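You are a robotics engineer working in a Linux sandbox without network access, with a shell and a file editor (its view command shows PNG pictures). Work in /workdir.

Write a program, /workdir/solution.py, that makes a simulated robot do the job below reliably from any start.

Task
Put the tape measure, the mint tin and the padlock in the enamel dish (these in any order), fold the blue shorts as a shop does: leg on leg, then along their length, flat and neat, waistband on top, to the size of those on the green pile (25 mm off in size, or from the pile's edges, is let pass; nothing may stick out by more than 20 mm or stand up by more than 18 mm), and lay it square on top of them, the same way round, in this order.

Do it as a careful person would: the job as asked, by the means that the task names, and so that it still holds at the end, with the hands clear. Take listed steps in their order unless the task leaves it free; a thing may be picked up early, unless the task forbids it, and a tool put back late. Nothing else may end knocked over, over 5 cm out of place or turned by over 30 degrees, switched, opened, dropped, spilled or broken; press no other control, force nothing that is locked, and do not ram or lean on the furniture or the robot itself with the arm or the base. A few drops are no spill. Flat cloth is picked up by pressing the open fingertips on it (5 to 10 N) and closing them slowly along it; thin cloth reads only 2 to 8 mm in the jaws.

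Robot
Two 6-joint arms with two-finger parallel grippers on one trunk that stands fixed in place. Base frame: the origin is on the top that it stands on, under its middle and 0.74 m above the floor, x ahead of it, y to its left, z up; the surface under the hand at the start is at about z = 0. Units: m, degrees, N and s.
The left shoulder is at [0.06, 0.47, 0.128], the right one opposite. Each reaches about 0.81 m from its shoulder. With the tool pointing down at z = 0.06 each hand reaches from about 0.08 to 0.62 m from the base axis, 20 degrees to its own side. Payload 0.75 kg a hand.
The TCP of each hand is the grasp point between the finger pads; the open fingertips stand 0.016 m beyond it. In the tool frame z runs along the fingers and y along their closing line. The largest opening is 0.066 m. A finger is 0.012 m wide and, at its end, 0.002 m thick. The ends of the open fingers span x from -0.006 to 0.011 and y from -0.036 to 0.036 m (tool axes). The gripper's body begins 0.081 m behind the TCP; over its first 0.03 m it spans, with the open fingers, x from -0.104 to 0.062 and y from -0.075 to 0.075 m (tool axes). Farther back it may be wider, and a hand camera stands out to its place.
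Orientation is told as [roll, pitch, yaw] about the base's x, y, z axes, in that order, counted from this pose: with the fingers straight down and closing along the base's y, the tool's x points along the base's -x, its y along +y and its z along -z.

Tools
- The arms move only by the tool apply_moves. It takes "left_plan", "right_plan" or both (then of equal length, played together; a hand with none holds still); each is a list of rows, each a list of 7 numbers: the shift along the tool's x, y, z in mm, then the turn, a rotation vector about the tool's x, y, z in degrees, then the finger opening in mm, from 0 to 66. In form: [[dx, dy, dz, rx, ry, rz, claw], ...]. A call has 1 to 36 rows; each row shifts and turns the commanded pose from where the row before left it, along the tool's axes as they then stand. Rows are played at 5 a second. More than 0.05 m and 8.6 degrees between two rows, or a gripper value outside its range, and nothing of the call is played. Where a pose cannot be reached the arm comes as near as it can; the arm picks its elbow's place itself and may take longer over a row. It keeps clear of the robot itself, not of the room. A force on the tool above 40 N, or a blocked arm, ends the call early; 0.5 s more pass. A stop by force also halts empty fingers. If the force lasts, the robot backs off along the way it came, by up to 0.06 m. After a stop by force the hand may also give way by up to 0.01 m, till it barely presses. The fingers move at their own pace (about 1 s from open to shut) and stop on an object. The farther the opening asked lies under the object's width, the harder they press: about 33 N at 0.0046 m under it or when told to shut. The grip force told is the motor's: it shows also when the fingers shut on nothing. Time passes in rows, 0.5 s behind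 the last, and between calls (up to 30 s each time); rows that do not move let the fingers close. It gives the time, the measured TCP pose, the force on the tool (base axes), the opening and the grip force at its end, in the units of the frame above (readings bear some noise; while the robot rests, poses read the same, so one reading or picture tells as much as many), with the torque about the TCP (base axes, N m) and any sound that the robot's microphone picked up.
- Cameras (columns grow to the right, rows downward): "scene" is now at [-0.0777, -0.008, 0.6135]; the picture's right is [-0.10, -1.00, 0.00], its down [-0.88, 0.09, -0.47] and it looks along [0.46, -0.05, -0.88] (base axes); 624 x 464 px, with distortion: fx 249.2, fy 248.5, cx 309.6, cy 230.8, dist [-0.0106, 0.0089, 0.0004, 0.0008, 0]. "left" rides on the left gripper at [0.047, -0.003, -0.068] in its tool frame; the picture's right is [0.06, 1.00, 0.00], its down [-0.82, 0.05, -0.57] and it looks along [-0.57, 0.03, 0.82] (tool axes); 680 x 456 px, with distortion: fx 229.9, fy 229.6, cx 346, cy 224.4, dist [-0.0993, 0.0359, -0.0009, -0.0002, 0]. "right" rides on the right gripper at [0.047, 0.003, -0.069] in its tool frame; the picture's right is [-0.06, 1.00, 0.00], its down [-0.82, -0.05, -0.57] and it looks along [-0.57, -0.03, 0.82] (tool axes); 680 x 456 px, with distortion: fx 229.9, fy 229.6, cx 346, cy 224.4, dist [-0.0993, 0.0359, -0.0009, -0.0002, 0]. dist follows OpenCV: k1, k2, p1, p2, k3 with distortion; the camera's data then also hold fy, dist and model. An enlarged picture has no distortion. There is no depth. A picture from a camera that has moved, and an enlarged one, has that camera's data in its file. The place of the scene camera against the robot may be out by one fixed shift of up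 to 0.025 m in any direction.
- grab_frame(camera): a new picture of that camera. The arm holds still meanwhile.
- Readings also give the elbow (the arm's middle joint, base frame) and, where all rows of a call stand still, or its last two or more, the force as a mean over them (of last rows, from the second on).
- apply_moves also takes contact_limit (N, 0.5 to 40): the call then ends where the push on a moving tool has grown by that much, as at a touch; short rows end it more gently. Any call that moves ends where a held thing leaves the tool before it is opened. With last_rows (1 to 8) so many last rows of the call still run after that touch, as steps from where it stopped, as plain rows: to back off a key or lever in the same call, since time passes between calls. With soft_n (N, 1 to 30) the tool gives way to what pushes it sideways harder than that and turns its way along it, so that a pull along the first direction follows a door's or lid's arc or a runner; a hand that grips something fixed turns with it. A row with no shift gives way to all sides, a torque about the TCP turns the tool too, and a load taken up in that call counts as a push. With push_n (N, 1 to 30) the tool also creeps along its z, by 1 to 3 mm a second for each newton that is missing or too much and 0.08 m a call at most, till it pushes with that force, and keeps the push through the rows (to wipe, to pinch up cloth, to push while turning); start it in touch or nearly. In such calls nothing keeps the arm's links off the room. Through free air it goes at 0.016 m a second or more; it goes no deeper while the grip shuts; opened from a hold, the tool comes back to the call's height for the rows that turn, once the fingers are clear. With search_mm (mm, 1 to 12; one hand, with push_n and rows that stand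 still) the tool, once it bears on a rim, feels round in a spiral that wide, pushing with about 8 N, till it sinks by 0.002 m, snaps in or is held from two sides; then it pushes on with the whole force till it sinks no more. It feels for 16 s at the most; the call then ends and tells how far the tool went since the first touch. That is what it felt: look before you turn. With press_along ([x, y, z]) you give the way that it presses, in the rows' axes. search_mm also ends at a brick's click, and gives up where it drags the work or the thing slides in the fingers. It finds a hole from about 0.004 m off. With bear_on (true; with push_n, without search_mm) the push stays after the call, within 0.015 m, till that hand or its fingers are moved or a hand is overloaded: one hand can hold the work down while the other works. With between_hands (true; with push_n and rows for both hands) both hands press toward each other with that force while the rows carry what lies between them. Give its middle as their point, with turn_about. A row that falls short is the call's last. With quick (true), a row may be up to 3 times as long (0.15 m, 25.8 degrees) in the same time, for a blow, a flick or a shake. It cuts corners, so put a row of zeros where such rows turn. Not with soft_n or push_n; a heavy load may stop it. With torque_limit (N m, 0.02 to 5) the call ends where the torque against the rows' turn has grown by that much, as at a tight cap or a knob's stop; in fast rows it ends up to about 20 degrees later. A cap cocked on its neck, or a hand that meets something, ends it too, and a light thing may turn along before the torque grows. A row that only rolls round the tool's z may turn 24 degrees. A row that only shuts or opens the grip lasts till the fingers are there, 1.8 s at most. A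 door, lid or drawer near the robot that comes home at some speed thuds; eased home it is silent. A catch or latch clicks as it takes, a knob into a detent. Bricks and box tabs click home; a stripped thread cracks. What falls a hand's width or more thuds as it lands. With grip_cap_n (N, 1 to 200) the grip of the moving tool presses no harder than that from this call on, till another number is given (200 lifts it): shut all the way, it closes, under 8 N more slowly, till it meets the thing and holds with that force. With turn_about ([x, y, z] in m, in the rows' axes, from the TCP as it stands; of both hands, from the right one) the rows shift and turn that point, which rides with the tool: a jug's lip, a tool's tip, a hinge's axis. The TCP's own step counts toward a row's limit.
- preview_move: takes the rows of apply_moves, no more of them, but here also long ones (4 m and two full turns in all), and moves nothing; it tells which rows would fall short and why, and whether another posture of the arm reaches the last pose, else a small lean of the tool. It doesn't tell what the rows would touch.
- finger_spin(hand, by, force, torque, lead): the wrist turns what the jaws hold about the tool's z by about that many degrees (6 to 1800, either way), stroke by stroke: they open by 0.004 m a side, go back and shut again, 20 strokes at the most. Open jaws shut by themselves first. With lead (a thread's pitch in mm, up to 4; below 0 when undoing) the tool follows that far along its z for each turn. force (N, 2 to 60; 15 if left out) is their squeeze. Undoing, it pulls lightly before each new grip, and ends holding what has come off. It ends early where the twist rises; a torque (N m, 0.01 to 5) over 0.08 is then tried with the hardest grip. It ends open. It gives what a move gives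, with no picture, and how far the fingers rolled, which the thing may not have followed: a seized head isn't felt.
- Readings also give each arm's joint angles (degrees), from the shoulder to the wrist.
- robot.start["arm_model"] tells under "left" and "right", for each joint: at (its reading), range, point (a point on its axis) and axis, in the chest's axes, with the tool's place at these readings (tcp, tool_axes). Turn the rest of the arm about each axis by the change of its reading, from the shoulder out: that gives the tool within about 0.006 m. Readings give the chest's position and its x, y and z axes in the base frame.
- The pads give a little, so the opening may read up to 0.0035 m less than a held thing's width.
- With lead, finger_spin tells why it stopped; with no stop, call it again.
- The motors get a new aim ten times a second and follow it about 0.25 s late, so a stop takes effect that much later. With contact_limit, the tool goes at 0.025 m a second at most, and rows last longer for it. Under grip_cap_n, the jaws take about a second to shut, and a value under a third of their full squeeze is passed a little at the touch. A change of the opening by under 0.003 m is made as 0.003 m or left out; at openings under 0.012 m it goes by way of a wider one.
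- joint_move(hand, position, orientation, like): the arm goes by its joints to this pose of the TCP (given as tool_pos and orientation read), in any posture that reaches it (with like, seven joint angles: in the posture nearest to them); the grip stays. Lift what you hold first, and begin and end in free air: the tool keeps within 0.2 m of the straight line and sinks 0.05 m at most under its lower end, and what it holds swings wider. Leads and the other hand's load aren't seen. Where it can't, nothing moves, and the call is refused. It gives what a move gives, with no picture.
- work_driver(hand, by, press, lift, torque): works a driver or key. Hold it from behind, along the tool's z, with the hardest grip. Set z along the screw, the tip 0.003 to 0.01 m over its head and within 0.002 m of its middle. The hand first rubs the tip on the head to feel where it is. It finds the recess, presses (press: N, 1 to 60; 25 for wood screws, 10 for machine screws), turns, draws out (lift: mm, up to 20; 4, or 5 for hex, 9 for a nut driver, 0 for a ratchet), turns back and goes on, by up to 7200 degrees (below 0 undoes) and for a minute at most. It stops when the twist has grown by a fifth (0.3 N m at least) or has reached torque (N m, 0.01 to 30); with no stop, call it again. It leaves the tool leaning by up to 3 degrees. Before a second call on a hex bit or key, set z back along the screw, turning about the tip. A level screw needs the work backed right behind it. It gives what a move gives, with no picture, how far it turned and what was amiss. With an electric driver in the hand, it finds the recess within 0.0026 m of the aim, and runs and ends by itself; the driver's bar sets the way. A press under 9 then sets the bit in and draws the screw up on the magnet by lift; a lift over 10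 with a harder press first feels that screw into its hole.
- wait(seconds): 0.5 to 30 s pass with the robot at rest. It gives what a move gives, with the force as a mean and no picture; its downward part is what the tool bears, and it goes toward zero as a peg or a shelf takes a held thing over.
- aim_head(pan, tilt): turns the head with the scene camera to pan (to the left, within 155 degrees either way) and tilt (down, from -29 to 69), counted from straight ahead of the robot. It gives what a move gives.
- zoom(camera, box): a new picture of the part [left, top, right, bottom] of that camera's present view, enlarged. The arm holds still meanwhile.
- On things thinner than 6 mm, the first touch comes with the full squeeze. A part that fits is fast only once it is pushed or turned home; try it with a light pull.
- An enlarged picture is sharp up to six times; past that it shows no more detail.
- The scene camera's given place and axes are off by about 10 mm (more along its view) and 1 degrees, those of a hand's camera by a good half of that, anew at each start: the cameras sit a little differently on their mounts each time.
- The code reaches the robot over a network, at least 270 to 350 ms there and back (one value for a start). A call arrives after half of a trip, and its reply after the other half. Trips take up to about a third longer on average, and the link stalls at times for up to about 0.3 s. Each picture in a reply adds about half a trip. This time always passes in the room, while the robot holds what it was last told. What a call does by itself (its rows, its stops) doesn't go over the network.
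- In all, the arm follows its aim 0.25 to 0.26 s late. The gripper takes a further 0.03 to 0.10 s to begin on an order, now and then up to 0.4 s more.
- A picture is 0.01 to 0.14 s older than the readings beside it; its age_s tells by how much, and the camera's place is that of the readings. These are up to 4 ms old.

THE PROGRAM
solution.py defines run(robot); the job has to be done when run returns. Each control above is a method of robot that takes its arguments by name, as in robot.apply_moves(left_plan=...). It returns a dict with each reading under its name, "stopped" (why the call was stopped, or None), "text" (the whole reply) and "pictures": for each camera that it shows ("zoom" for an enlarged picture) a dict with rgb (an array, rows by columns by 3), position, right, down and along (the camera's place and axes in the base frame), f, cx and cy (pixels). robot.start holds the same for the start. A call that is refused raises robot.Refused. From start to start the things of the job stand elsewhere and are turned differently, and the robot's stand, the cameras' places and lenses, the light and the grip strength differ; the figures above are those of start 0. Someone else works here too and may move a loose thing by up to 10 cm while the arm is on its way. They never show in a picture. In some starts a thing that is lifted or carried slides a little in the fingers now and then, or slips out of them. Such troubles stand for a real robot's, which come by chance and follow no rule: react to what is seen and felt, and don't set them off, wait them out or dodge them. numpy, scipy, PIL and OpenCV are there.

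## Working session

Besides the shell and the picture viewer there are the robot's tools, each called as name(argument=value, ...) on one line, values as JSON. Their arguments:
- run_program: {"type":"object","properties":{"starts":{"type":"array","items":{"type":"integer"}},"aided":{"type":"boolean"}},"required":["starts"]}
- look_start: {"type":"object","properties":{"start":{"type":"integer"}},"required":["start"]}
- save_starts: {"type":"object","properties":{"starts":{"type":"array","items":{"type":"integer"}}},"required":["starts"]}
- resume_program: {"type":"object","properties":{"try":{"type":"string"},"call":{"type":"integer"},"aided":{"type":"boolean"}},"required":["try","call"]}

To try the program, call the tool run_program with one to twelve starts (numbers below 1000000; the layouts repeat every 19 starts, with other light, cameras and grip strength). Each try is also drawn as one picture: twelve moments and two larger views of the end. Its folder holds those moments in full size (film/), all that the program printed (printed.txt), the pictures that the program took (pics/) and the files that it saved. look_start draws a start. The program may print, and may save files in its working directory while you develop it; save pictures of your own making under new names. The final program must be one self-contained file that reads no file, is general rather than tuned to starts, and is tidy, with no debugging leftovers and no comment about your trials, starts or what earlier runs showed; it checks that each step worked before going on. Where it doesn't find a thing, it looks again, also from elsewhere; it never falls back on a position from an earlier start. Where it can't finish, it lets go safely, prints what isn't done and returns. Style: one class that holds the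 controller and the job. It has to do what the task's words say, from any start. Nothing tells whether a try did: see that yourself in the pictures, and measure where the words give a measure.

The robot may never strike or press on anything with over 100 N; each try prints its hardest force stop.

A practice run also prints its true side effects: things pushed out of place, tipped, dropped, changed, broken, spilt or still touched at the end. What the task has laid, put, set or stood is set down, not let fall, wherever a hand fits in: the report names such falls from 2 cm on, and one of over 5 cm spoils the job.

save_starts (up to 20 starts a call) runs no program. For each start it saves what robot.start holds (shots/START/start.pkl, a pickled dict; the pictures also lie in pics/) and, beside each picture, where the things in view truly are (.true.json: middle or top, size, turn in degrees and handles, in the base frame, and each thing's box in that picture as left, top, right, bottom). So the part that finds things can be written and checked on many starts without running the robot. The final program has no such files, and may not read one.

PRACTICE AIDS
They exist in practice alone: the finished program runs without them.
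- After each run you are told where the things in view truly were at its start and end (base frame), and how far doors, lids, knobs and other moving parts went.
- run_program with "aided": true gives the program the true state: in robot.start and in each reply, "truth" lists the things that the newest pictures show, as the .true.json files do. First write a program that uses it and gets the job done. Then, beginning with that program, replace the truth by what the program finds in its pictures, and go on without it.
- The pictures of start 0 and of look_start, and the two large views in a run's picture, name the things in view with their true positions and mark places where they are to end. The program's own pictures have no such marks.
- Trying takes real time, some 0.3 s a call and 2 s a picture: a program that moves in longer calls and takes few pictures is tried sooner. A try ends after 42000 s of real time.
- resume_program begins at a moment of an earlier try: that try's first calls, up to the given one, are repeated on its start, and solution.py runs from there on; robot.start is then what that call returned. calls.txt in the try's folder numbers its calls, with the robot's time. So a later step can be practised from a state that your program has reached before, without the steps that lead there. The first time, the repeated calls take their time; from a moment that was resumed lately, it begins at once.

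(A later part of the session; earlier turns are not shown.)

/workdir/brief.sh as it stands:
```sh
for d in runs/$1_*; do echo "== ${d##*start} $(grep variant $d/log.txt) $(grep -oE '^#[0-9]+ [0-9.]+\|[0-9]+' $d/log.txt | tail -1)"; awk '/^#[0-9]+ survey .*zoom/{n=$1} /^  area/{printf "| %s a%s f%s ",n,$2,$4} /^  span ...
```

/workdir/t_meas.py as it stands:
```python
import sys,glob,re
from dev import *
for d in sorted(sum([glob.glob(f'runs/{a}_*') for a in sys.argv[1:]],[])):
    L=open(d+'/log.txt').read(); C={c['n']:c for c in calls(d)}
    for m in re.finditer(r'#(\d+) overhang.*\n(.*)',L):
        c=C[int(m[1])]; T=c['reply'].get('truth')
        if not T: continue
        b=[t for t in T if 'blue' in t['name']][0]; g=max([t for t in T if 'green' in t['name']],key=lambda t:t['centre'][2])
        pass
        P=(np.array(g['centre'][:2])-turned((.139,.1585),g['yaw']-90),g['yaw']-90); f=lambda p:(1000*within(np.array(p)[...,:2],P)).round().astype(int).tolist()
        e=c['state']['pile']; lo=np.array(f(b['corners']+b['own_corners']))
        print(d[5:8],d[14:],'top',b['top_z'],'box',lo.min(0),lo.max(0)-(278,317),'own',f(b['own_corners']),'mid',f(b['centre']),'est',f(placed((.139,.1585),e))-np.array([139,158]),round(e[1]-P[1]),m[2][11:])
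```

run_program(starts=[171,172,173,174,175,177,179,180,183,184,185,186], aided=true)

```text
start 171: the program ran to its end; ended at 497 s after 263 calls; force stops 0; side effects: none; picture: runs/040_start171/film.png
truly, at the start (base frame, m): tape measure middle [0.599, -0.27, 0.01], turned 73.0 degrees; pocket dish top [0.31, -0.36, 0.004], turned 90.0 degrees; mint tin middle [0.535, -0.19, 0.009], turned -136.0 degrees; padlock middle [0.454, -0.405, 0.008], turned -123.0 degrees; blue shorts middle [0.348, 0.095, 0.029], its own corners (two of the hem, then the upper outer ends) [[0.425, 0.04, 0.008], [0.425, 0.157, 0.001], [0.272, 0.11, 0.002], [0.384, 0.003, 0.005]], the middle of its top edge [0.278, 0.004, 0.002], 20% lying open; folded green shorts middle [0.416, 0.495, 0.024], turned 107.0 degrees; folded green shorts middle [0.422, 0.498, 0.008], turned 105.0 degrees; enamel dish middle [0.31, -0.36, 0.013], turned 90.0 degrees
truly, at the end (base frame, m): tape measure middle [0.28, -0.339, 0.014], turned -179.0 degrees; pocket dish top [0.31, -0.36, 0.004], turned 90.0 degrees; mint tin middle [0.353, -0.368, 0.013], turned -87.0 degrees; padlock middle [0.28, -0.385, 0.012], turned 92.0 degrees; blue shorts middle [0.39, 0.399, 0.039], its own corners (two of the hem, then the upper outer ends) [[0.314, 0.618, 0.034], [0.352, 0.234, 0.006], [0.269, 0.243, 0.047], [0.279, 0.523, 0.061]], the middle of its top edge [0.293, 0.362, 0.072], 37% lying open; enamel dish middle [0.31, -0.36, 0.013], turned 90.0 degrees; folded green shorts middle [0.407, 0.494, 0.024], turned 100.0 degrees; folded green shorts middle [0.409, 0.495, 0.008], turned 100.0 degrees
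Looking at the shorts again: they do not lie leg on leg.
STOP time

start 172: the program ran to its end; ended at 531 s after 270 calls; force stops 0; side effects: none; picture: runs/040_start172/film.png
truly, at the start (base frame, m): tape measure middle [0.492, -0.327, 0.01], turned -167.0 degrees; pocket dish top [0.327, -0.295, 0.004], turned -171.0 degrees; mint tin middle [0.533, -0.205, 0.009], turned 61.0 degrees; padlock middle [0.35, -0.138, 0.008], turned -84.0 degrees; blue shorts middle [0.358, 0.049, 0.029], its own corners (two of the hem, then the upper outer ends) [[0.432, -0.01, 0.008], [0.439, 0.107, 0.001], [0.283, 0.068, 0.002], [0.389, -0.045, 0.005]], the middle of its top edge [0.283, -0.038, 0.002], 20% lying open; enamel dish middle [0.327, -0.295, 0.013], turned -171.0 degrees
truly, at the end (base frame, m): tape measure middle [0.348, -0.262, 0.014], turned -172.0 degrees; pocket dish top [0.326, -0.295, 0.004], turned -171.0 degrees; mint tin middle [0.336, -0.336, 0.013], turned 6.0 degrees; padlock middle [0.297, -0.268, 0.012], turned 3.0 degrees; blue shorts middle [0.362, 0.454, 0.042], its own corners (two of the hem, then the upper outer ends) [[0.261, 0.604, 0.046], [0.263, 0.59, 0.053], [0.196, 0.45, 0.031], [0.203, 0.472, 0.042]], the middle of its top edge [0.24, 0.305, 0.054], 31% lying open; folded green shorts middle [0.338, 0.465, 0.024], turned 106.0 degrees; folded green shorts middle [0.344, 0.463, 0.008], turned 105.0 degrees; enamel dish middle [0.326, -0.295, 0.013], turned -171.0 degrees
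Looking at the shorts again: the cloth slipped.

start 173: the program ran to its end; ended at 448 s after 232 calls; force stops 0; side effects: none; picture: runs/040_start173/film.png
truly, at the start (base frame, m): tape measure middle [0.42, -0.392, 0.01], turned 71.0 degrees; pocket dish top [0.26, -0.31, 0.004], turned 90.0 degrees; mint tin middle [0.351, -0.167, 0.009], turned -123.0 degrees; padlock middle [0.514, -0.423, 0.008], turned -154.0 degrees; blue shorts middle [0.354, 0.137, 0.029], its own corners (two of the hem, then the upper outer ends) [[0.384, 0.046, 0.008], [0.453, 0.141, 0.001], [0.301, 0.193, 0.002], [0.329, 0.041, 0.005]], the middle of its top edge [0.243, 0.104, 0.002], 20% lying open; folded green shorts middle [0.366, 0.449, 0.024], turned 101.0 degrees; folded green shorts middle [0.368, 0.456, 0.008], turned 99.0 degrees; enamel dish middle [0.26, -0.31, 0.013], turned 90.0 degrees
truly, at the end (base frame, m): tape measure middle [0.238, -0.278, 0.014], turned -177.0 degrees; pocket dish top [0.262, -0.31, 0.004], turned 90.0 degrees; mint tin middle [0.306, -0.314, 0.013], turned -85.0 degrees; padlock middle [0.229, -0.341, 0.012], turned 98.0 degrees; blue shorts middle [0.373, 0.446, 0.043], its own corners (two of the hem, then the upper outer ends) [[0.3, 0.608, 0.032], [0.307, 0.612, 0.056], [0.228, 0.458, 0.035], [0.242, 0.501, 0.059]], the middle of its top edge [0.239, 0.317, 0.056], 30% lying open; folded green shorts middle [0.361, 0.46, 0.024], turned 98.0 degrees; folded green shorts middle [0.364, 0.463, 0.008], turned 97.0 degrees; enamel dish middle [0.262, -0.31, 0.013], turned 90.0 degrees
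Looking at the shorts again: the cloth slipped.
Looking at the shorts again: they do not lie leg on leg.

start 174: the program ran to its end; ended at 378 s after 208 calls; force stops 0; side effects: none; picture: runs/040_start174/film.png
truly, at the start (base frame, m): tape measure middle [0.331, -0.191, 0.01], turned 76.0 degrees; pocket dish top [0.26, -0.31, 0.004], turned 90.0 degrees; mint tin middle [0.512, -0.233, 0.009], turned -101.0 degrees; padlock middle [0.427, -0.399, 0.008], turned 100.0 degrees; blue shorts middle [0.367, 0.13, 0.029], its own corners (two of the hem, then the upper outer ends) [[0.441, 0.071, 0.008], [0.447, 0.188, 0.001], [0.292, 0.148, 0.002], [0.399, 0.037, 0.005]], the middle of its top edge [0.293, 0.042, 0.002], 20% lying open; folded green shorts middle [0.343, 0.54, 0.024], turned 102.0 degrees; folded green shorts middle [0.346, 0.547, 0.008], turned 99.0 degrees; enamel dish middle [0.26, -0.31, 0.013], turned 90.0 degrees
truly, at the end (base frame, m): tape measure middle [0.231, -0.284, 0.014], turned 88.0 degrees; pocket dish top [0.26, -0.311, 0.004], turned 90.0 degrees; mint tin middle [0.299, -0.307, 0.013], turned -93.0 degrees; padlock middle [0.231, -0.338, 0.012], turned 90.0 degrees; blue shorts middle [0.366, 0.515, 0.043], its own corners (two of the hem, then the upper outer ends) [[0.307, 0.674, 0.033], [0.289, 0.689, 0.033], [0.224, 0.551, 0.036], [0.225, 0.537, 0.055]], the middle of its top edge [0.24, 0.378, 0.034], 29% lying open; folded green shorts middle [0.355, 0.533, 0.024], turned 93.0 degrees; folded green shorts middle [0.36, 0.536, 0.008], turned 92.0 degrees; enamel dish middle [0.26, -0.311, 0.013], turned 90.0 degrees; clay flower pot middle [-0.16, 0.67, 0.05], turned 90.0 degrees

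start 175: the program ran to its end; ended at 553 s after 274 calls; force stops 0; side effects: none; picture: runs/040_start175/film.png
truly, at the start (base frame, m): tape measure middle [0.58, -0.204, 0.01], turned -61.0 degrees; pocket dish top [0.31, -0.31, 0.004], turned 90.0 degrees; mint tin middle [0.331, -0.151, 0.009], turned -139.0 degrees; padlock middle [0.42, -0.421, 0.008], turned 83.0 degrees; blue shorts middle [0.412, 0.06, 0.029], its own corners (two of the hem, then the upper outer ends) [[0.494, 0.012, 0.008], [0.483, 0.129, 0.001], [0.335, 0.066, 0.002], [0.457, -0.028, 0.005]], the middle of its top edge [0.351, -0.038, 0.002], 20% lying open; folded green shorts middle [0.396, 0.553, 0.024], turned 77.0 degrees; folded green shorts middle [0.399, 0.554, 0.008], turned 75.0 degrees; enamel dish middle [0.31, -0.31, 0.013], turned 90.0 degrees
truly, at the end (base frame, m): tape measure middle [0.28, -0.297, 0.014], turned -1.0 degrees; pocket dish top [0.308, -0.314, 0.004], turned 91.0 degrees; mint tin middle [0.35, -0.315, 0.013], turned -91.0 degrees; padlock middle [0.279, -0.339, 0.012], turned 88.0 degrees; blue shorts middle [0.254, 0.028, 0.011], its own corners (two of the hem, then the upper outer ends) [[0.115, 0.37, 0.002], [0.143, -0.143, 0.029], [0.419, -0.111, 0.001], [0.484, 0.144, 0.001]], the middle of its top edge [0.401, 0.016, 0.001], 68% lying open; folded green shorts middle [0.414, 0.548, 0.024], turned 78.0 degrees; folded green shorts middle [0.417, 0.545, 0.008], turned 78.0 degrees; enamel dish middle [0.308, -0.314, 0.013], turned 91.0 degrees
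Looking at the shorts again: they do not lie leg on leg.
STOP time

start 177: the program ran to its end; ended at 472 s after 224 calls; force stops 0; side effects: none; picture: runs/040_start177/film.png
truly, at the start (base frame, m): tape measure middle [0.448, -0.416, 0.01], turned 154.0 degrees; pocket dish top [0.31, -0.36, 0.004], turned 90.0 degrees; mint tin middle [0.556, -0.414, 0.009], turned 147.0 degrees; padlock middle [0.523, -0.323, 0.008], turned 76.0 degrees; blue shorts middle [0.378, 0.015, 0.029], its own corners (two of the hem, then the upper outer ends) [[0.411, -0.075, 0.008], [0.477, 0.022, 0.001], [0.324, 0.069, 0.002], [0.357, -0.082, 0.005]], the middle of its top edge [0.269, -0.022, 0.002], 20% lying open; folded green shorts middle [0.372, 0.485, 0.024], turned 97.0 degrees; folded green shorts middle [0.377, 0.495, 0.008], turned 94.0 degrees; enamel dish middle [0.31, -0.36, 0.013], turned 90.0 degrees
truly, at the end (base frame, m): tape measure middle [0.28, -0.34, 0.014], turned -95.0 degrees; pocket dish top [0.309, -0.361, 0.004], turned 91.0 degrees; mint tin middle [0.351, -0.362, 0.013], turned -95.0 degrees; padlock middle [0.279, -0.387, 0.012], turned 86.0 degrees; blue shorts middle [0.244, 0.027, 0.013], its own corners (two of the hem, then the upper outer ends) [[0.336, -0.176, 0.002], [0.392, -0.036, 0.002], [0.334, 0.205, 0.01], [0.165, 0.218, 0.008]], the middle of its top edge [0.155, 0.258, 0.002], 47% lying open; folded green shorts middle [0.364, 0.475, 0.024], turned 92.0 degrees; enamel dish middle [0.309, -0.361, 0.013], turned 91.0 degrees; folded green shorts middle [0.37, 0.477, 0.008], turned 92.0 degrees
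STOP time

start 179: the program ran to its end; ended at 404 s after 207 calls; force stops 0; side effects: none; picture: runs/040_start179/film.png
truly, at the start (base frame, m): tape measure middle [0.462, -0.456, 0.01], turned 122.0 degrees; pocket dish top [0.26, -0.31, 0.004], turned 90.0 degrees; mint tin middle [0.538, -0.289, 0.009], turned -50.0 degrees; padlock middle [0.52, -0.205, 0.008], turned 82.0 degrees; blue shorts middle [0.299, 0.111, 0.029], its own corners (two of the hem, then the upper outer ends) [[0.356, 0.034, 0.008], [0.392, 0.145, 0.001], [0.232, 0.147, 0.002], [0.305, 0.012, 0.005]], the middle of its top edge [0.204, 0.045, 0.002], 20% lying open; folded green shorts middle [0.354, 0.567, 0.024], turned 84.0 degrees; folded green shorts middle [0.362, 0.572, 0.008], turned 81.0 degrees; enamel dish middle [0.26, -0.31, 0.013], turned 90.0 degrees
truly, at the end (base frame, m): tape measure middle [0.235, -0.293, 0.014], turned 176.0 degrees; pocket dish top [0.265, -0.313, 0.004], turned 89.0 degrees; mint tin middle [0.307, -0.316, 0.013], turned 87.0 degrees; padlock middle [0.232, -0.34, 0.012], turned 88.0 degrees; blue shorts middle [0.38, 0.543, 0.043], its own corners (two of the hem, then the upper outer ends) [[0.35, 0.705, 0.034], [0.361, 0.739, 0.03], [0.251, 0.628, 0.052], [0.263, 0.605, 0.069]], the middle of its top edge [0.219, 0.452, 0.034], 30% lying open; folded green shorts middle [0.377, 0.562, 0.024], turned 81.0 degrees; folded green shorts middle [0.382, 0.562, 0.008], turned 79.0 degrees; enamel dish middle [0.265, -0.313, 0.013], turned 89.0 degrees
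Looking at the shorts again: the cloth slipped.

start 180: the program ran to its end; ended at 483 s after 253 calls; force stops 0; side effects: none; picture: runs/040_start180/film.png
truly, at the start (base frame, m): tape measure middle [0.457, -0.23, 0.01], turned -102.0 degrees; pocket dish top [0.361, -0.381, 0.004], turned 11.0 degrees; mint tin middle [0.54, -0.255, 0.009], turned 156.0 degrees; padlock middle [0.446, -0.079, 0.008], turned 19.0 degrees; blue shorts middle [0.312, 0.116, 0.029], its own corners (two of the hem, then the upper outer ends) [[0.37, 0.04, 0.008], [0.404, 0.152, 0.001], [0.244, 0.151, 0.002], [0.32, 0.017, 0.005]], the middle of its top edge [0.219, 0.048, 0.002], 20% lying open; enamel dish middle [0.361, -0.381, 0.013], turned 11.0 degrees
truly, at the end (base frame, m): tape measure middle [0.383, -0.347, 0.014], turned -82.0 degrees; pocket dish top [0.361, -0.381, 0.004], turned 11.0 degrees; mint tin middle [0.37, -0.421, 0.013], turned -169.0 degrees; padlock middle [0.331, -0.353, 0.012], turned 11.0 degrees; blue shorts middle [0.323, -0.011, 0.026], its own corners (two of the hem, then the upper outer ends) [[0.332, -0.005, 0.001], [0.385, -0.025, 0.001], [0.382, -0.078, 0.055], [0.101, -0.065, 0.012]], the middle of its top edge [0.202, -0.046, 0.029], 24% lying open; folded green shorts middle [0.38, 0.596, 0.024], turned 91.0 degrees; folded green shorts middle [0.385, 0.604, 0.008], turned 91.0 degrees; enamel dish middle [0.361, -0.381, 0.013], turned 11.0 degrees; clay flower pot middle [-0.16, 0.67, 0.05], turned 90.0 degrees
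Looking at the shorts again: they do not lie leg on leg.
Looking at the shorts again: the cloth slipped.
STOP time

start 183: the program ran to its end; ended at 505 s after 251 calls; force stops 0; side effects: none; picture: runs/040_start183/film.png
truly, at the start (base frame, m): tape measure middle [0.527, -0.387, 0.01], turned 129.0 degrees; pocket dish top [0.334, -0.347, 0.004], turned -180.0 degrees; mint tin middle [0.544, -0.277, 0.009], turned 85.0 degrees; padlock middle [0.386, -0.176, 0.008], turned 41.0 degrees; blue shorts middle [0.279, 0.11, 0.029], its own corners (two of the hem, then the upper outer ends) [[0.351, 0.048, 0.008], [0.362, 0.165, 0.001], [0.205, 0.131, 0.002], [0.307, 0.015, 0.005]], the middle of its top edge [0.201, 0.026, 0.002], 20% lying open; enamel dish middle [0.334, -0.347, 0.013], turned -180.0 degrees
truly, at the end (base frame, m): tape measure middle [0.361, -0.313, 0.014], turned 90.0 degrees; pocket dish top [0.334, -0.347, 0.004], turned -180.0 degrees; mint tin middle [0.335, -0.389, 0.013], turned 0.0 degrees; padlock middle [0.308, -0.32, 0.012], turned 0.0 degrees; blue shorts middle [0.312, 0.124, 0.013], its own corners (two of the hem, then the upper outer ends) [[0.373, 0.118, 0.021], [0.358, 0.246, 0.029], [0.364, 0.292, 0.038], [0.491, 0.024, 0.007]], the middle of its top edge [0.449, 0.202, 0.003], 36% lying open; folded green shorts middle [0.346, 0.479, 0.024], turned 114.0 degrees; folded green shorts middle [0.361, 0.471, 0.008], turned 113.0 degrees; enamel dish middle [0.334, -0.347, 0.013], turned -180.0 degrees
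Looking at the shorts again: they do not lie leg on leg.
STOP time

start 184: the program ran to its end; ended at 533 s after 266 calls; force stops 0; side effects: none; picture: runs/040_start184/film.png
truly, at the start (base frame, m): tape measure middle [0.498, -0.328, 0.01], turned -109.0 degrees; pocket dish top [0.26, -0.36, 0.004], turned 90.0 degrees; mint tin middle [0.267, -0.472, 0.009], turned 22.0 degrees; padlock middle [0.418, -0.266, 0.008], turned 136.0 degrees; blue shorts middle [0.337, 0.066, 0.029], its own corners (two of the hem, then the upper outer ends) [[0.393, -0.011, 0.008], [0.43, 0.1, 0.001], [0.27, 0.103, 0.002], [0.343, -0.033, 0.005]], the middle of its top edge [0.242, 0.001, 0.002], 20% lying open; folded green shorts middle [0.335, 0.487, 0.024], turned 108.0 degrees; folded green shorts middle [0.342, 0.489, 0.008], turned 105.0 degrees; enamel dish middle [0.26, -0.36, 0.013], turned 90.0 degrees
truly, at the end (base frame, m): tape measure middle [0.242, -0.33, 0.014], turned -3.0 degrees; pocket dish top [0.265, -0.36, 0.004], turned 90.0 degrees; mint tin middle [0.309, -0.358, 0.013], turned 91.0 degrees; padlock middle [0.237, -0.389, 0.012], turned 95.0 degrees; blue shorts middle [0.347, 0.19, 0.013], its own corners (two of the hem, then the upper outer ends) [[0.344, -0.115, 0.012], [0.594, 0.202, 0.001], [0.324, 0.298, 0.041], [0.266, 0.301, 0.022]], the middle of its top edge [0.149, 0.339, 0.006], 49% lying open; folded green shorts middle [0.334, 0.5, 0.024], turned 104.0 degrees; folded green shorts middle [0.34, 0.5, 0.008], turned 102.0 degrees; enamel dish middle [0.265, -0.36, 0.013], turned 90.0 degrees
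Looking at the shorts again: they do not lie leg on leg.
STOP time

start 185: the program ran to its end; ended at 472 s after 241 calls; force stops 0; side effects: none; picture: runs/040_start185/film.png
truly, at the start (base frame, m): tape measure middle [0.496, -0.394, 0.01], turned 89.0 degrees; pocket dish top [0.26, -0.31, 0.004], turned 90.0 degrees; mint tin middle [0.413, -0.193, 0.009], turned 94.0 degrees; padlock middle [0.419, -0.361, 0.008], turned 104.0 degrees; blue shorts middle [0.225, 0.079, 0.029], its own corners (two of the hem, then the upper outer ends) [[0.305, 0.028, 0.008], [0.298, 0.145, 0.001], [0.148, 0.088, 0.002], [0.267, -0.011, 0.005]], the middle of its top edge [0.16, -0.017, 0.002], 20% lying open; enamel dish middle [0.26, -0.31, 0.013], turned 90.0 degrees
truly, at the end (base frame, m): tape measure middle [0.238, -0.29, 0.014], turned -180.0 degrees; pocket dish top [0.263, -0.31, 0.004], turned 90.0 degrees; mint tin middle [0.307, -0.308, 0.013], turned 89.0 degrees; padlock middle [0.235, -0.338, 0.012], turned 91.0 degrees; blue shorts middle [0.268, -0.048, 0.013], its own corners (two of the hem, then the upper outer ends) [[0.178, 0.273, 0.025], [0.241, -0.198, 0.042], [0.4, -0.211, 0.002], [0.468, 0.071, 0.004]], the middle of its top edge [0.435, -0.102, 0.003], 55% lying open; folded green shorts middle [0.35, 0.526, 0.024], turned 87.0 degrees; folded green shorts middle [0.357, 0.529, 0.008], turned 86.0 degrees; enamel dish middle [0.263, -0.31, 0.013], turned 90.0 degrees; clay flower pot middle [-0.16, 0.67, 0.05], turned 90.0 degrees
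Looking at the shorts again: the cloth slipped.
Looking at the shorts again: the fingers came up empty.
STOP time

start 186: the program ran to its end; ended at 407 s after 215 calls; force stops 0; side effects: none; picture: runs/040_start186/film.png
truly, at the start (base frame, m): tape measure middle [0.462, -0.444, 0.01], turned -65.0 degrees; pocket dish top [0.31, -0.31, 0.004], turned 90.0 degrees; mint tin middle [0.593, -0.2, 0.009], turned 30.0 degrees; padlock middle [0.44, -0.085, 0.008], turned -83.0 degrees; blue shorts middle [0.324, 0.136, 0.029], its own corners (two of the hem, then the upper outer ends) [[0.406, 0.088, 0.008], [0.395, 0.205, 0.001], [0.247, 0.142, 0.002], [0.369, 0.048, 0.005]], the middle of its top edge [0.263, 0.038, 0.002], 20% lying open; folded green shorts middle [0.334, 0.439, 0.024], turned 102.0 degrees; folded green shorts middle [0.336, 0.445, 0.008], turned 99.0 degrees; enamel dish middle [0.31, -0.31, 0.013], turned 90.0 degrees
truly, at the end (base frame, m): tape measure middle [0.282, -0.287, 0.014], turned -5.0 degrees; pocket dish top [0.309, -0.31, 0.004], turned 91.0 degrees; mint tin middle [0.35, -0.313, 0.013], turned 91.0 degrees; padlock middle [0.283, -0.339, 0.012], turned 93.0 degrees; blue shorts middle [0.37, 0.423, 0.043], its own corners (two of the hem, then the upper outer ends) [[0.267, 0.558, 0.033], [0.261, 0.573, 0.047], [0.215, 0.427, 0.041], [0.23, 0.454, 0.057]], the middle of its top edge [0.253, 0.269, 0.047], 30% lying open; folded green shorts middle [0.35, 0.444, 0.024], turned 105.0 degrees; folded green shorts middle [0.357, 0.441, 0.008], turned 104.0 degrees; enamel dish middle [0.309, -0.31, 0.013], turned 91.0 degrees
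```

```bash
cd /workdir && export OMP_NUM_THREADS=1; sh brief.sh 040 | cut -c1-700; python3 t_meas.py 040 | grep free | cut -c1-200
```

```text
== 171  #257 491.8|3499
| #80 a.22 f.255 s.286 d.44 any | #93 a.37 f.225 s.340 d.47 legs | #108 a.46 f.171 s.415 d.47 legs | #124 a.68 f.157 s.440 d.43 legs | #141 a.57 f.188 s.320 d.47 waist | #163 a.88 f.041 front.031 s.297 d.47 waist | #182 a.91 f.028 front.032 | #197 a.49 f.251 | #205 a.48 f.265  held [ .0325  .0993 -.0064 -.0205] free [ .0369  .1009 -.0048 -.0205] free [ .0382  .1026 -.0076 -.0195] ACC False | #238 a.37 f.246 !do-not | #249 a.40 f.213 !- 
== 172  #265 526.4|3687
| #77 a.22 f.254 s.349 d.39 !cloth-slipped | #94 a.24 f.255 s.369 d.47 any | #107 a.63 f.163 s.460 d.38 legs | #123 a.62 f.162 s.509 d.38 legs | #139 a.62 f.165 s.339 d.47 waist | #163 a.92 f.024 front.004 s.331 d.47 across | #176 a.59 f.157 s.326 d.47 waist | #194 a.94 f.020 front.031 | #209 a.47 f.253 | #222 a.47 f.253  held [ .0033 -.0078  .018  -.0039] free [ .003  -.0071  .012  -.0046] free [ .0035 -.0098  .0113 -.0082] ACC True 
== 173  #227 443.0|3036
| #77 a.21 f.233 s.213 d.37 any | #91 a.41 f.223 s.462 d.27 legs | #108 a.55 f.186 s.351 d.47 waist | #130 a.96 f.014 front.030 !cloth-slipped | #139 a.95 f.014 !do-not | #145 a.95 f.013 front.030 | #160 a.46 f.251 | #173 a.46 f.251  held [ .0033 -.0221  .0302  .0115] held [ .0028 -.0061  .0316  .0056] free [ .0022 -.0002  .017   .0045] free [ .0024 -.0003  .016   .0045] ACC True 
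== 174  #203 373.6|2515
| #77 a.21 f.252 s.271 d.40 any | #90 a.38 f.219 s.526 d.39 legs | #107 a.62 f.168 s.332 d.47 waist | #129 a.91 f.035 front.031 | #146 a.43 f.280 | #159 a.43 f.280  held [ .0018  .0035 -.0092 -.0154] held [-.0075 -.0013 -.0041 -.009 ] free [-.0055 -.002  -.0079 -.0093] free [-.0053 -.0032 -.007  -.0073] ACC True 
== 175  #269 548.1|3487
| #77 a.22 f.253 s.212 d.41 any | #89 a.52 f.170 s.319 d.47 waist | #110 a.97 f.017 front.030 | #127 a.49 f.241 | #140 a.49 f.241  held [ .0238  .1331  .0079 -.0242] free [ .0229  .1331  .0046 -.0264] free [ .0231  .1331  .0043 -.0264] ACC False | #173 a.39 f.219 !do-not | #184 a.43 f.205 SHAKE any | #203 a.26 f.204 s.386 d.47 any | #215 a.82 f.086 front.005 s.397 d.47 legs | #229 a.69 f.150 s.487 d.45 legs | #247 a.67 f.144 !- 
== 177  #219 467.2|3542
| #77 a.22 f.230 s.214 d.47 any | #91 a.41 f.215 s.323 d.47 any | #106 a.35 f.210 s.455 d.37 legs | #123 a.43 f.209 s.397 d.45 legs | #138 a.42 f.178 s.432 d.41 legs | #153 a.46 f.184 s.391 d.33 any | #169 a.33 f.275 s.549 d.47 waist | #184 a.68 f.190 SHAKE any | #195 a.27 f.272 s.363 d.47 legs | #211 a.47 f.173 !- 
== 179  #202 399.4|2530
| #73 a.21 f.261 s.506 d.37 !cloth-slipped | #90 a.52 f.173 s.319 d.47 waist | #112 a.95 f.022 front.030 | #127 a.49 f.257 | #145 a.49 f.257  held [ .     -.0001  .0074  .0061] free [-.0006  .0026  .0029  .0022] free [.0002 .0032 .0023 .0031] ACC True 
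== 180  #248 478.4|3339
| #76 a.22 f.260 s.280 d.38 any | #91 a.39 f.220 s.466 d.30 legs | #107 a.60 f.169 s.353 d.47 waist | #129 a.96 f.017 front.030 | #144 a.49 f.261 | #157 a.49 f.261  held [ .031   .0899  .0173 -.0213] free [ .0314  .0902  .0108 -.0257] free [ .0314  .0902  .0108 -.0257] ACC False | #190 a.38 f.238 !do-not | #201 a.39 f.214 SHAKE any | #220 a.23 f.239 !cloth-slipped | #236 a.24 f.254 !- 
== 183  #246 499.9|3414
| #77 a.21 f.246 s.283 d.42 any | #90 a.36 f.237 s.498 d.42 legs | #107 a.63 f.157 s.320 d.47 waist | #129 a.94 f.022 front.030 | #144 a.48 f.254 | #157 a.48 f.254  held [-.0135 -.0145  .015  -.0038] free [-.0179  .0198  .027  -.0159] free [-.0181  .0195  .0263 -.0158] ACC False | #190 a.33 f.210 !do-not | #200 a.32 f.221 SHAKE any | #215 a.29 f.231 s.259 d.33 legs | #229 a.38 f.240 !- 
== 184  #260 527.8|3735
| #77 a.22 f.258 s.519 d.42 any | #92 a.56 f.167 s.322 d.47 waist | #114 a.95 f.020 front.031 | #129 a.49 f.254 | #142 a.49 f.254  held [ .0396  .0605  .0131 -.0034] held [ .0298  .0254  .0334 -.0064] held [ .0122  .0266  .05   -.0019] held [.0136 .0105 .0487 .0013] free [.011  .018  .0154 .0003] free [.0108 .0181 .0153 .0001] ACC False | #193 a.34 f.232 !do-not | #203 a.36 f.245 SHAKE any | #218 a.27 f.246 s.416 d.47 any | #233 a.56 f.148 !- 
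== 185  #236 467.1|3530
| #80 a.20 f.234 s.206 d.43 any | #92 a.49 f.184 s.330 d.47 waist | #113 a.91 f.043 front.031 s.352 d.47 waist | #132 a.88 f.048 front.033 s.347 d.47 waist | #151 a.90 f.036 front.024 !cloth-slipped | #163 a.19 f.229 s.325 d.35 any | #176 a.43 f.270 s.399 d.47 any | #191 a.75 f.173 !fingers-came | #211 a.75 f.164 s.436 d.44 legs | #228 a.55 f.154 !- 
== 186  #210 402.0|2841
| #87 a.21 f.240 s.205 d.45 any | #99 a.37 f.241 s.456 d.36 legs | #116 a.61 f.157 s.326 d.47 waist | #138 a.95 f.019 front.032 | #153 a.48 f.254 | #166 a.48 f.254  held [ .0095 -.0147  .0098  .0018] held [ .0054 -.0089  .0134 -.0077] free [ .0046  .0012  .0093 -.0086] free [ .0032  .001   .0103 -.009 ] ACC True 
040 171 top 0.099 box [-42 -91] [ -2 -10] own [[69, 297], [46, -91], [-41, -58], [21, 197]] mid [108, 69] est [0 2] -1  free [ 0.0369  0.1009 -0.0048 -0.0205]
040 171 top 0.088 box [-43 -91] [ -2 -10] own [[69, 297], [46, -91], [-41, -62], [19, 220]] mid [107, 71] est [0 2] -1  free [ 0.0382  0.1026 -0.0076 -0.0195]
040 172 top 0.075 box [-1 10] [  4 -10] own [[112, 307], [104, 294], [-1, 184], [13, 196]] mid [160, 140] est [-2  2] -1  free [ 0.003  -0.0071  0.012  -0.0046]
040 172 top 0.067 box [-1 10] [ 4 -4] own [[104, 313], [103, 299], [-1, 184], [12, 204]] mid [159, 142] est [-2  2] -1  free [ 0.0035 -0.0098  0.0113 -0.0082]
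040 173 top 0.067 box [-5  2] [16  8] own [[99, 314], [107, 316], [7, 175], [26, 211]] mid [148, 142] est [-3  4] -1  free [ 0.0022 -0.0002  0.017   0.0045]
040 173 top 0.066 box [-5  1] [15  8] own [[99, 314], [107, 316], [7, 175], [27, 216]] mid [148, 143] est [-3  4] -1  free [ 0.0024 -0.0003  0.016   0.0045]
040 174 top 0.077 box [ 9 -1] [-9  0] own [[98, 303], [83, 317], [9, 183], [9, 166]] mid [149, 140] est [ 0 -1] -1  free [-0.0055 -0.002  -0.0079 -0.0093]
040 174 top 0.073 box [9 1] [-10   1] own [[98, 303], [81, 318], [9, 183], [10, 169]] mid [149, 141] est [ 0 -1] -1  free [-0.0053 -0.0032 -0.007  -0.0073]
040 175 top 0.09 box [ -18 -130] [ 10 -22] own [[77, 295], [138, -35], [-18, 125], [25, 206]] mid [133, 86] est [1 2] -2  free [ 0.0229  0.1331  0.0046 -0.0264]
040 175 top 0.089 box [ -18 -130] [ 10 -22] own [[77, 295], [138, -35], [-18, 125], [25, 214]] mid [133, 87] est [1 2] -2  free [ 0.0231  0.1331  0.0043 -0.0264]
040 179 top 0.07 box [3 0] [-2 20] own [[90, 294], [96, 329], [4, 200], [20, 164]] mid [145, 138] est [0 2] -2  free [-0.0006  0.0026  0.0029  0.0022]
040 179 top 0.069 box [ 0 -2] [-2 20] own [[90, 294], [96, 329], [4, 202], [19, 182]] mid [145, 139] est [0 2] -2  free [0.0002 0.0032 0.0023 0.0031]
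040 180 top 0.077 box [-31 -21] [  4 -14] own [[84, 303], [83, -8], [-31, 87], [15, 208]] mid [131, 89] est [1 2] -2  free [ 0.0314  0.0902  0.0108 -0.0257]
040 180 top 0.075 box [-32 -19] [  5 -14] own [[84, 303], [83, -8], [-32, 88], [16, 217]] mid [131, 90] est [1 2] -2  free [ 0.0314  0.0902  0.0108 -0.0257]
040 183 top 0.072 box [ 14 -22] [ 24 -13] own [[108, 281], [95, 304], [43, 157], [44, 162]] mid [169, 120] est [0 1] 0  free [-0.0179  0.0198  0.027  -0.0159]
040 183 top 0.071 box [ 14 -22] [ 24 -13] own [[108, 281], [95, 304], [43, 159], [46, 166]] mid [169, 120] est [0 1] 0  free [-0.0181  0.0195  0.0263 -0.0158]
040 184 top 0.072 box [-5 22] [40 14] own [[128, 324], [128, 100], [-5, 137], [50, 240]] mid [153, 126] est [0 5] -3  free [0.011  0.018  0.0154 0.0003]
040 184 top 0.072 box [-4 22] [39 14] own [[128, 324], [128, 100], [-4, 135], [47, 239]] mid [152, 126] est [0 5] -3  free [0.0108 0.0181 0.0153 0.0001]
040 186 top 0.071 box [3 3] [  4 -12] own [[87, 290], [85, 305], [3, 173], [27, 187]] mid [154, 132] est [-1  0] 0  free [ 0.0046  0.0012  0.0093 -0.0086]
040 186 top 0.064 box [3 3] [  4 -12] own [[87, 290], [85, 305], [5, 175], [25, 197]] mid [154, 133] est [-1  0] 0  free [ 0.0032  0.001   0.0103 -0.009 ]
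```

```bash
cd /workdir; wc -l src/*.py job.py sol039.py; ls
```

```text
   238 src/10_head.py
   230 src/20_ctrl.py
   165 src/30_things.py
   678 src/40_cloth.py
     3 src/90_run.py
  1314 job.py
    54 sol039.py
  2682 total
__pycache__
brief.sh
build.sh
cal1.py
dev.py
e1.py
e34a.py
e34b.py
e34c.py
e34d.py
e34e.py
e34f.py
e35a.py
e36a.py
ed.py
film.py
job.py
lab1.py
lab10.py
lab11.py
lab2.py
lab3.py
lab4.py
lab5.py
lab6.py
lab7.py
lab8.py
lab9.py
layouts.json
lib0.py
mont.py
pick.py
pics
runs
shots
show.sh
sim
sol007.py
sol011.py
sol012.py
sol015.py
sol033.py
sol034.py
sol035.py
sol036.py
sol039.py
solution.py
src
src_011
src_015
src_024
src_029
src_032
src_033
src_034
src_035
src_036
src_037
src_039
start0
t_band.py
t_band2.py
t_corn.py
t_dish.py
t_f1.py
t_f2.py
t_face.py
t_fric.py
t_grip.py
t_heap.py
t_holds.py
t_k.py
t_meas.py
t_mid.py
t_ol.py
t_pf.py
t_pinch.py
t_pk.py
t_pl.py
t_pl2.py
t_pl3.py
t_pl4.py
t_pm.py
t_push.py
t_round.py
t_sk2.py
t_sky.py
t_slack.py
t_st.py
t_str.py
t_things.py
t_trip.sh
t_up.py
t_w.py
t_wc.py
t_wid.py
t_z.py
v
vw.py
```

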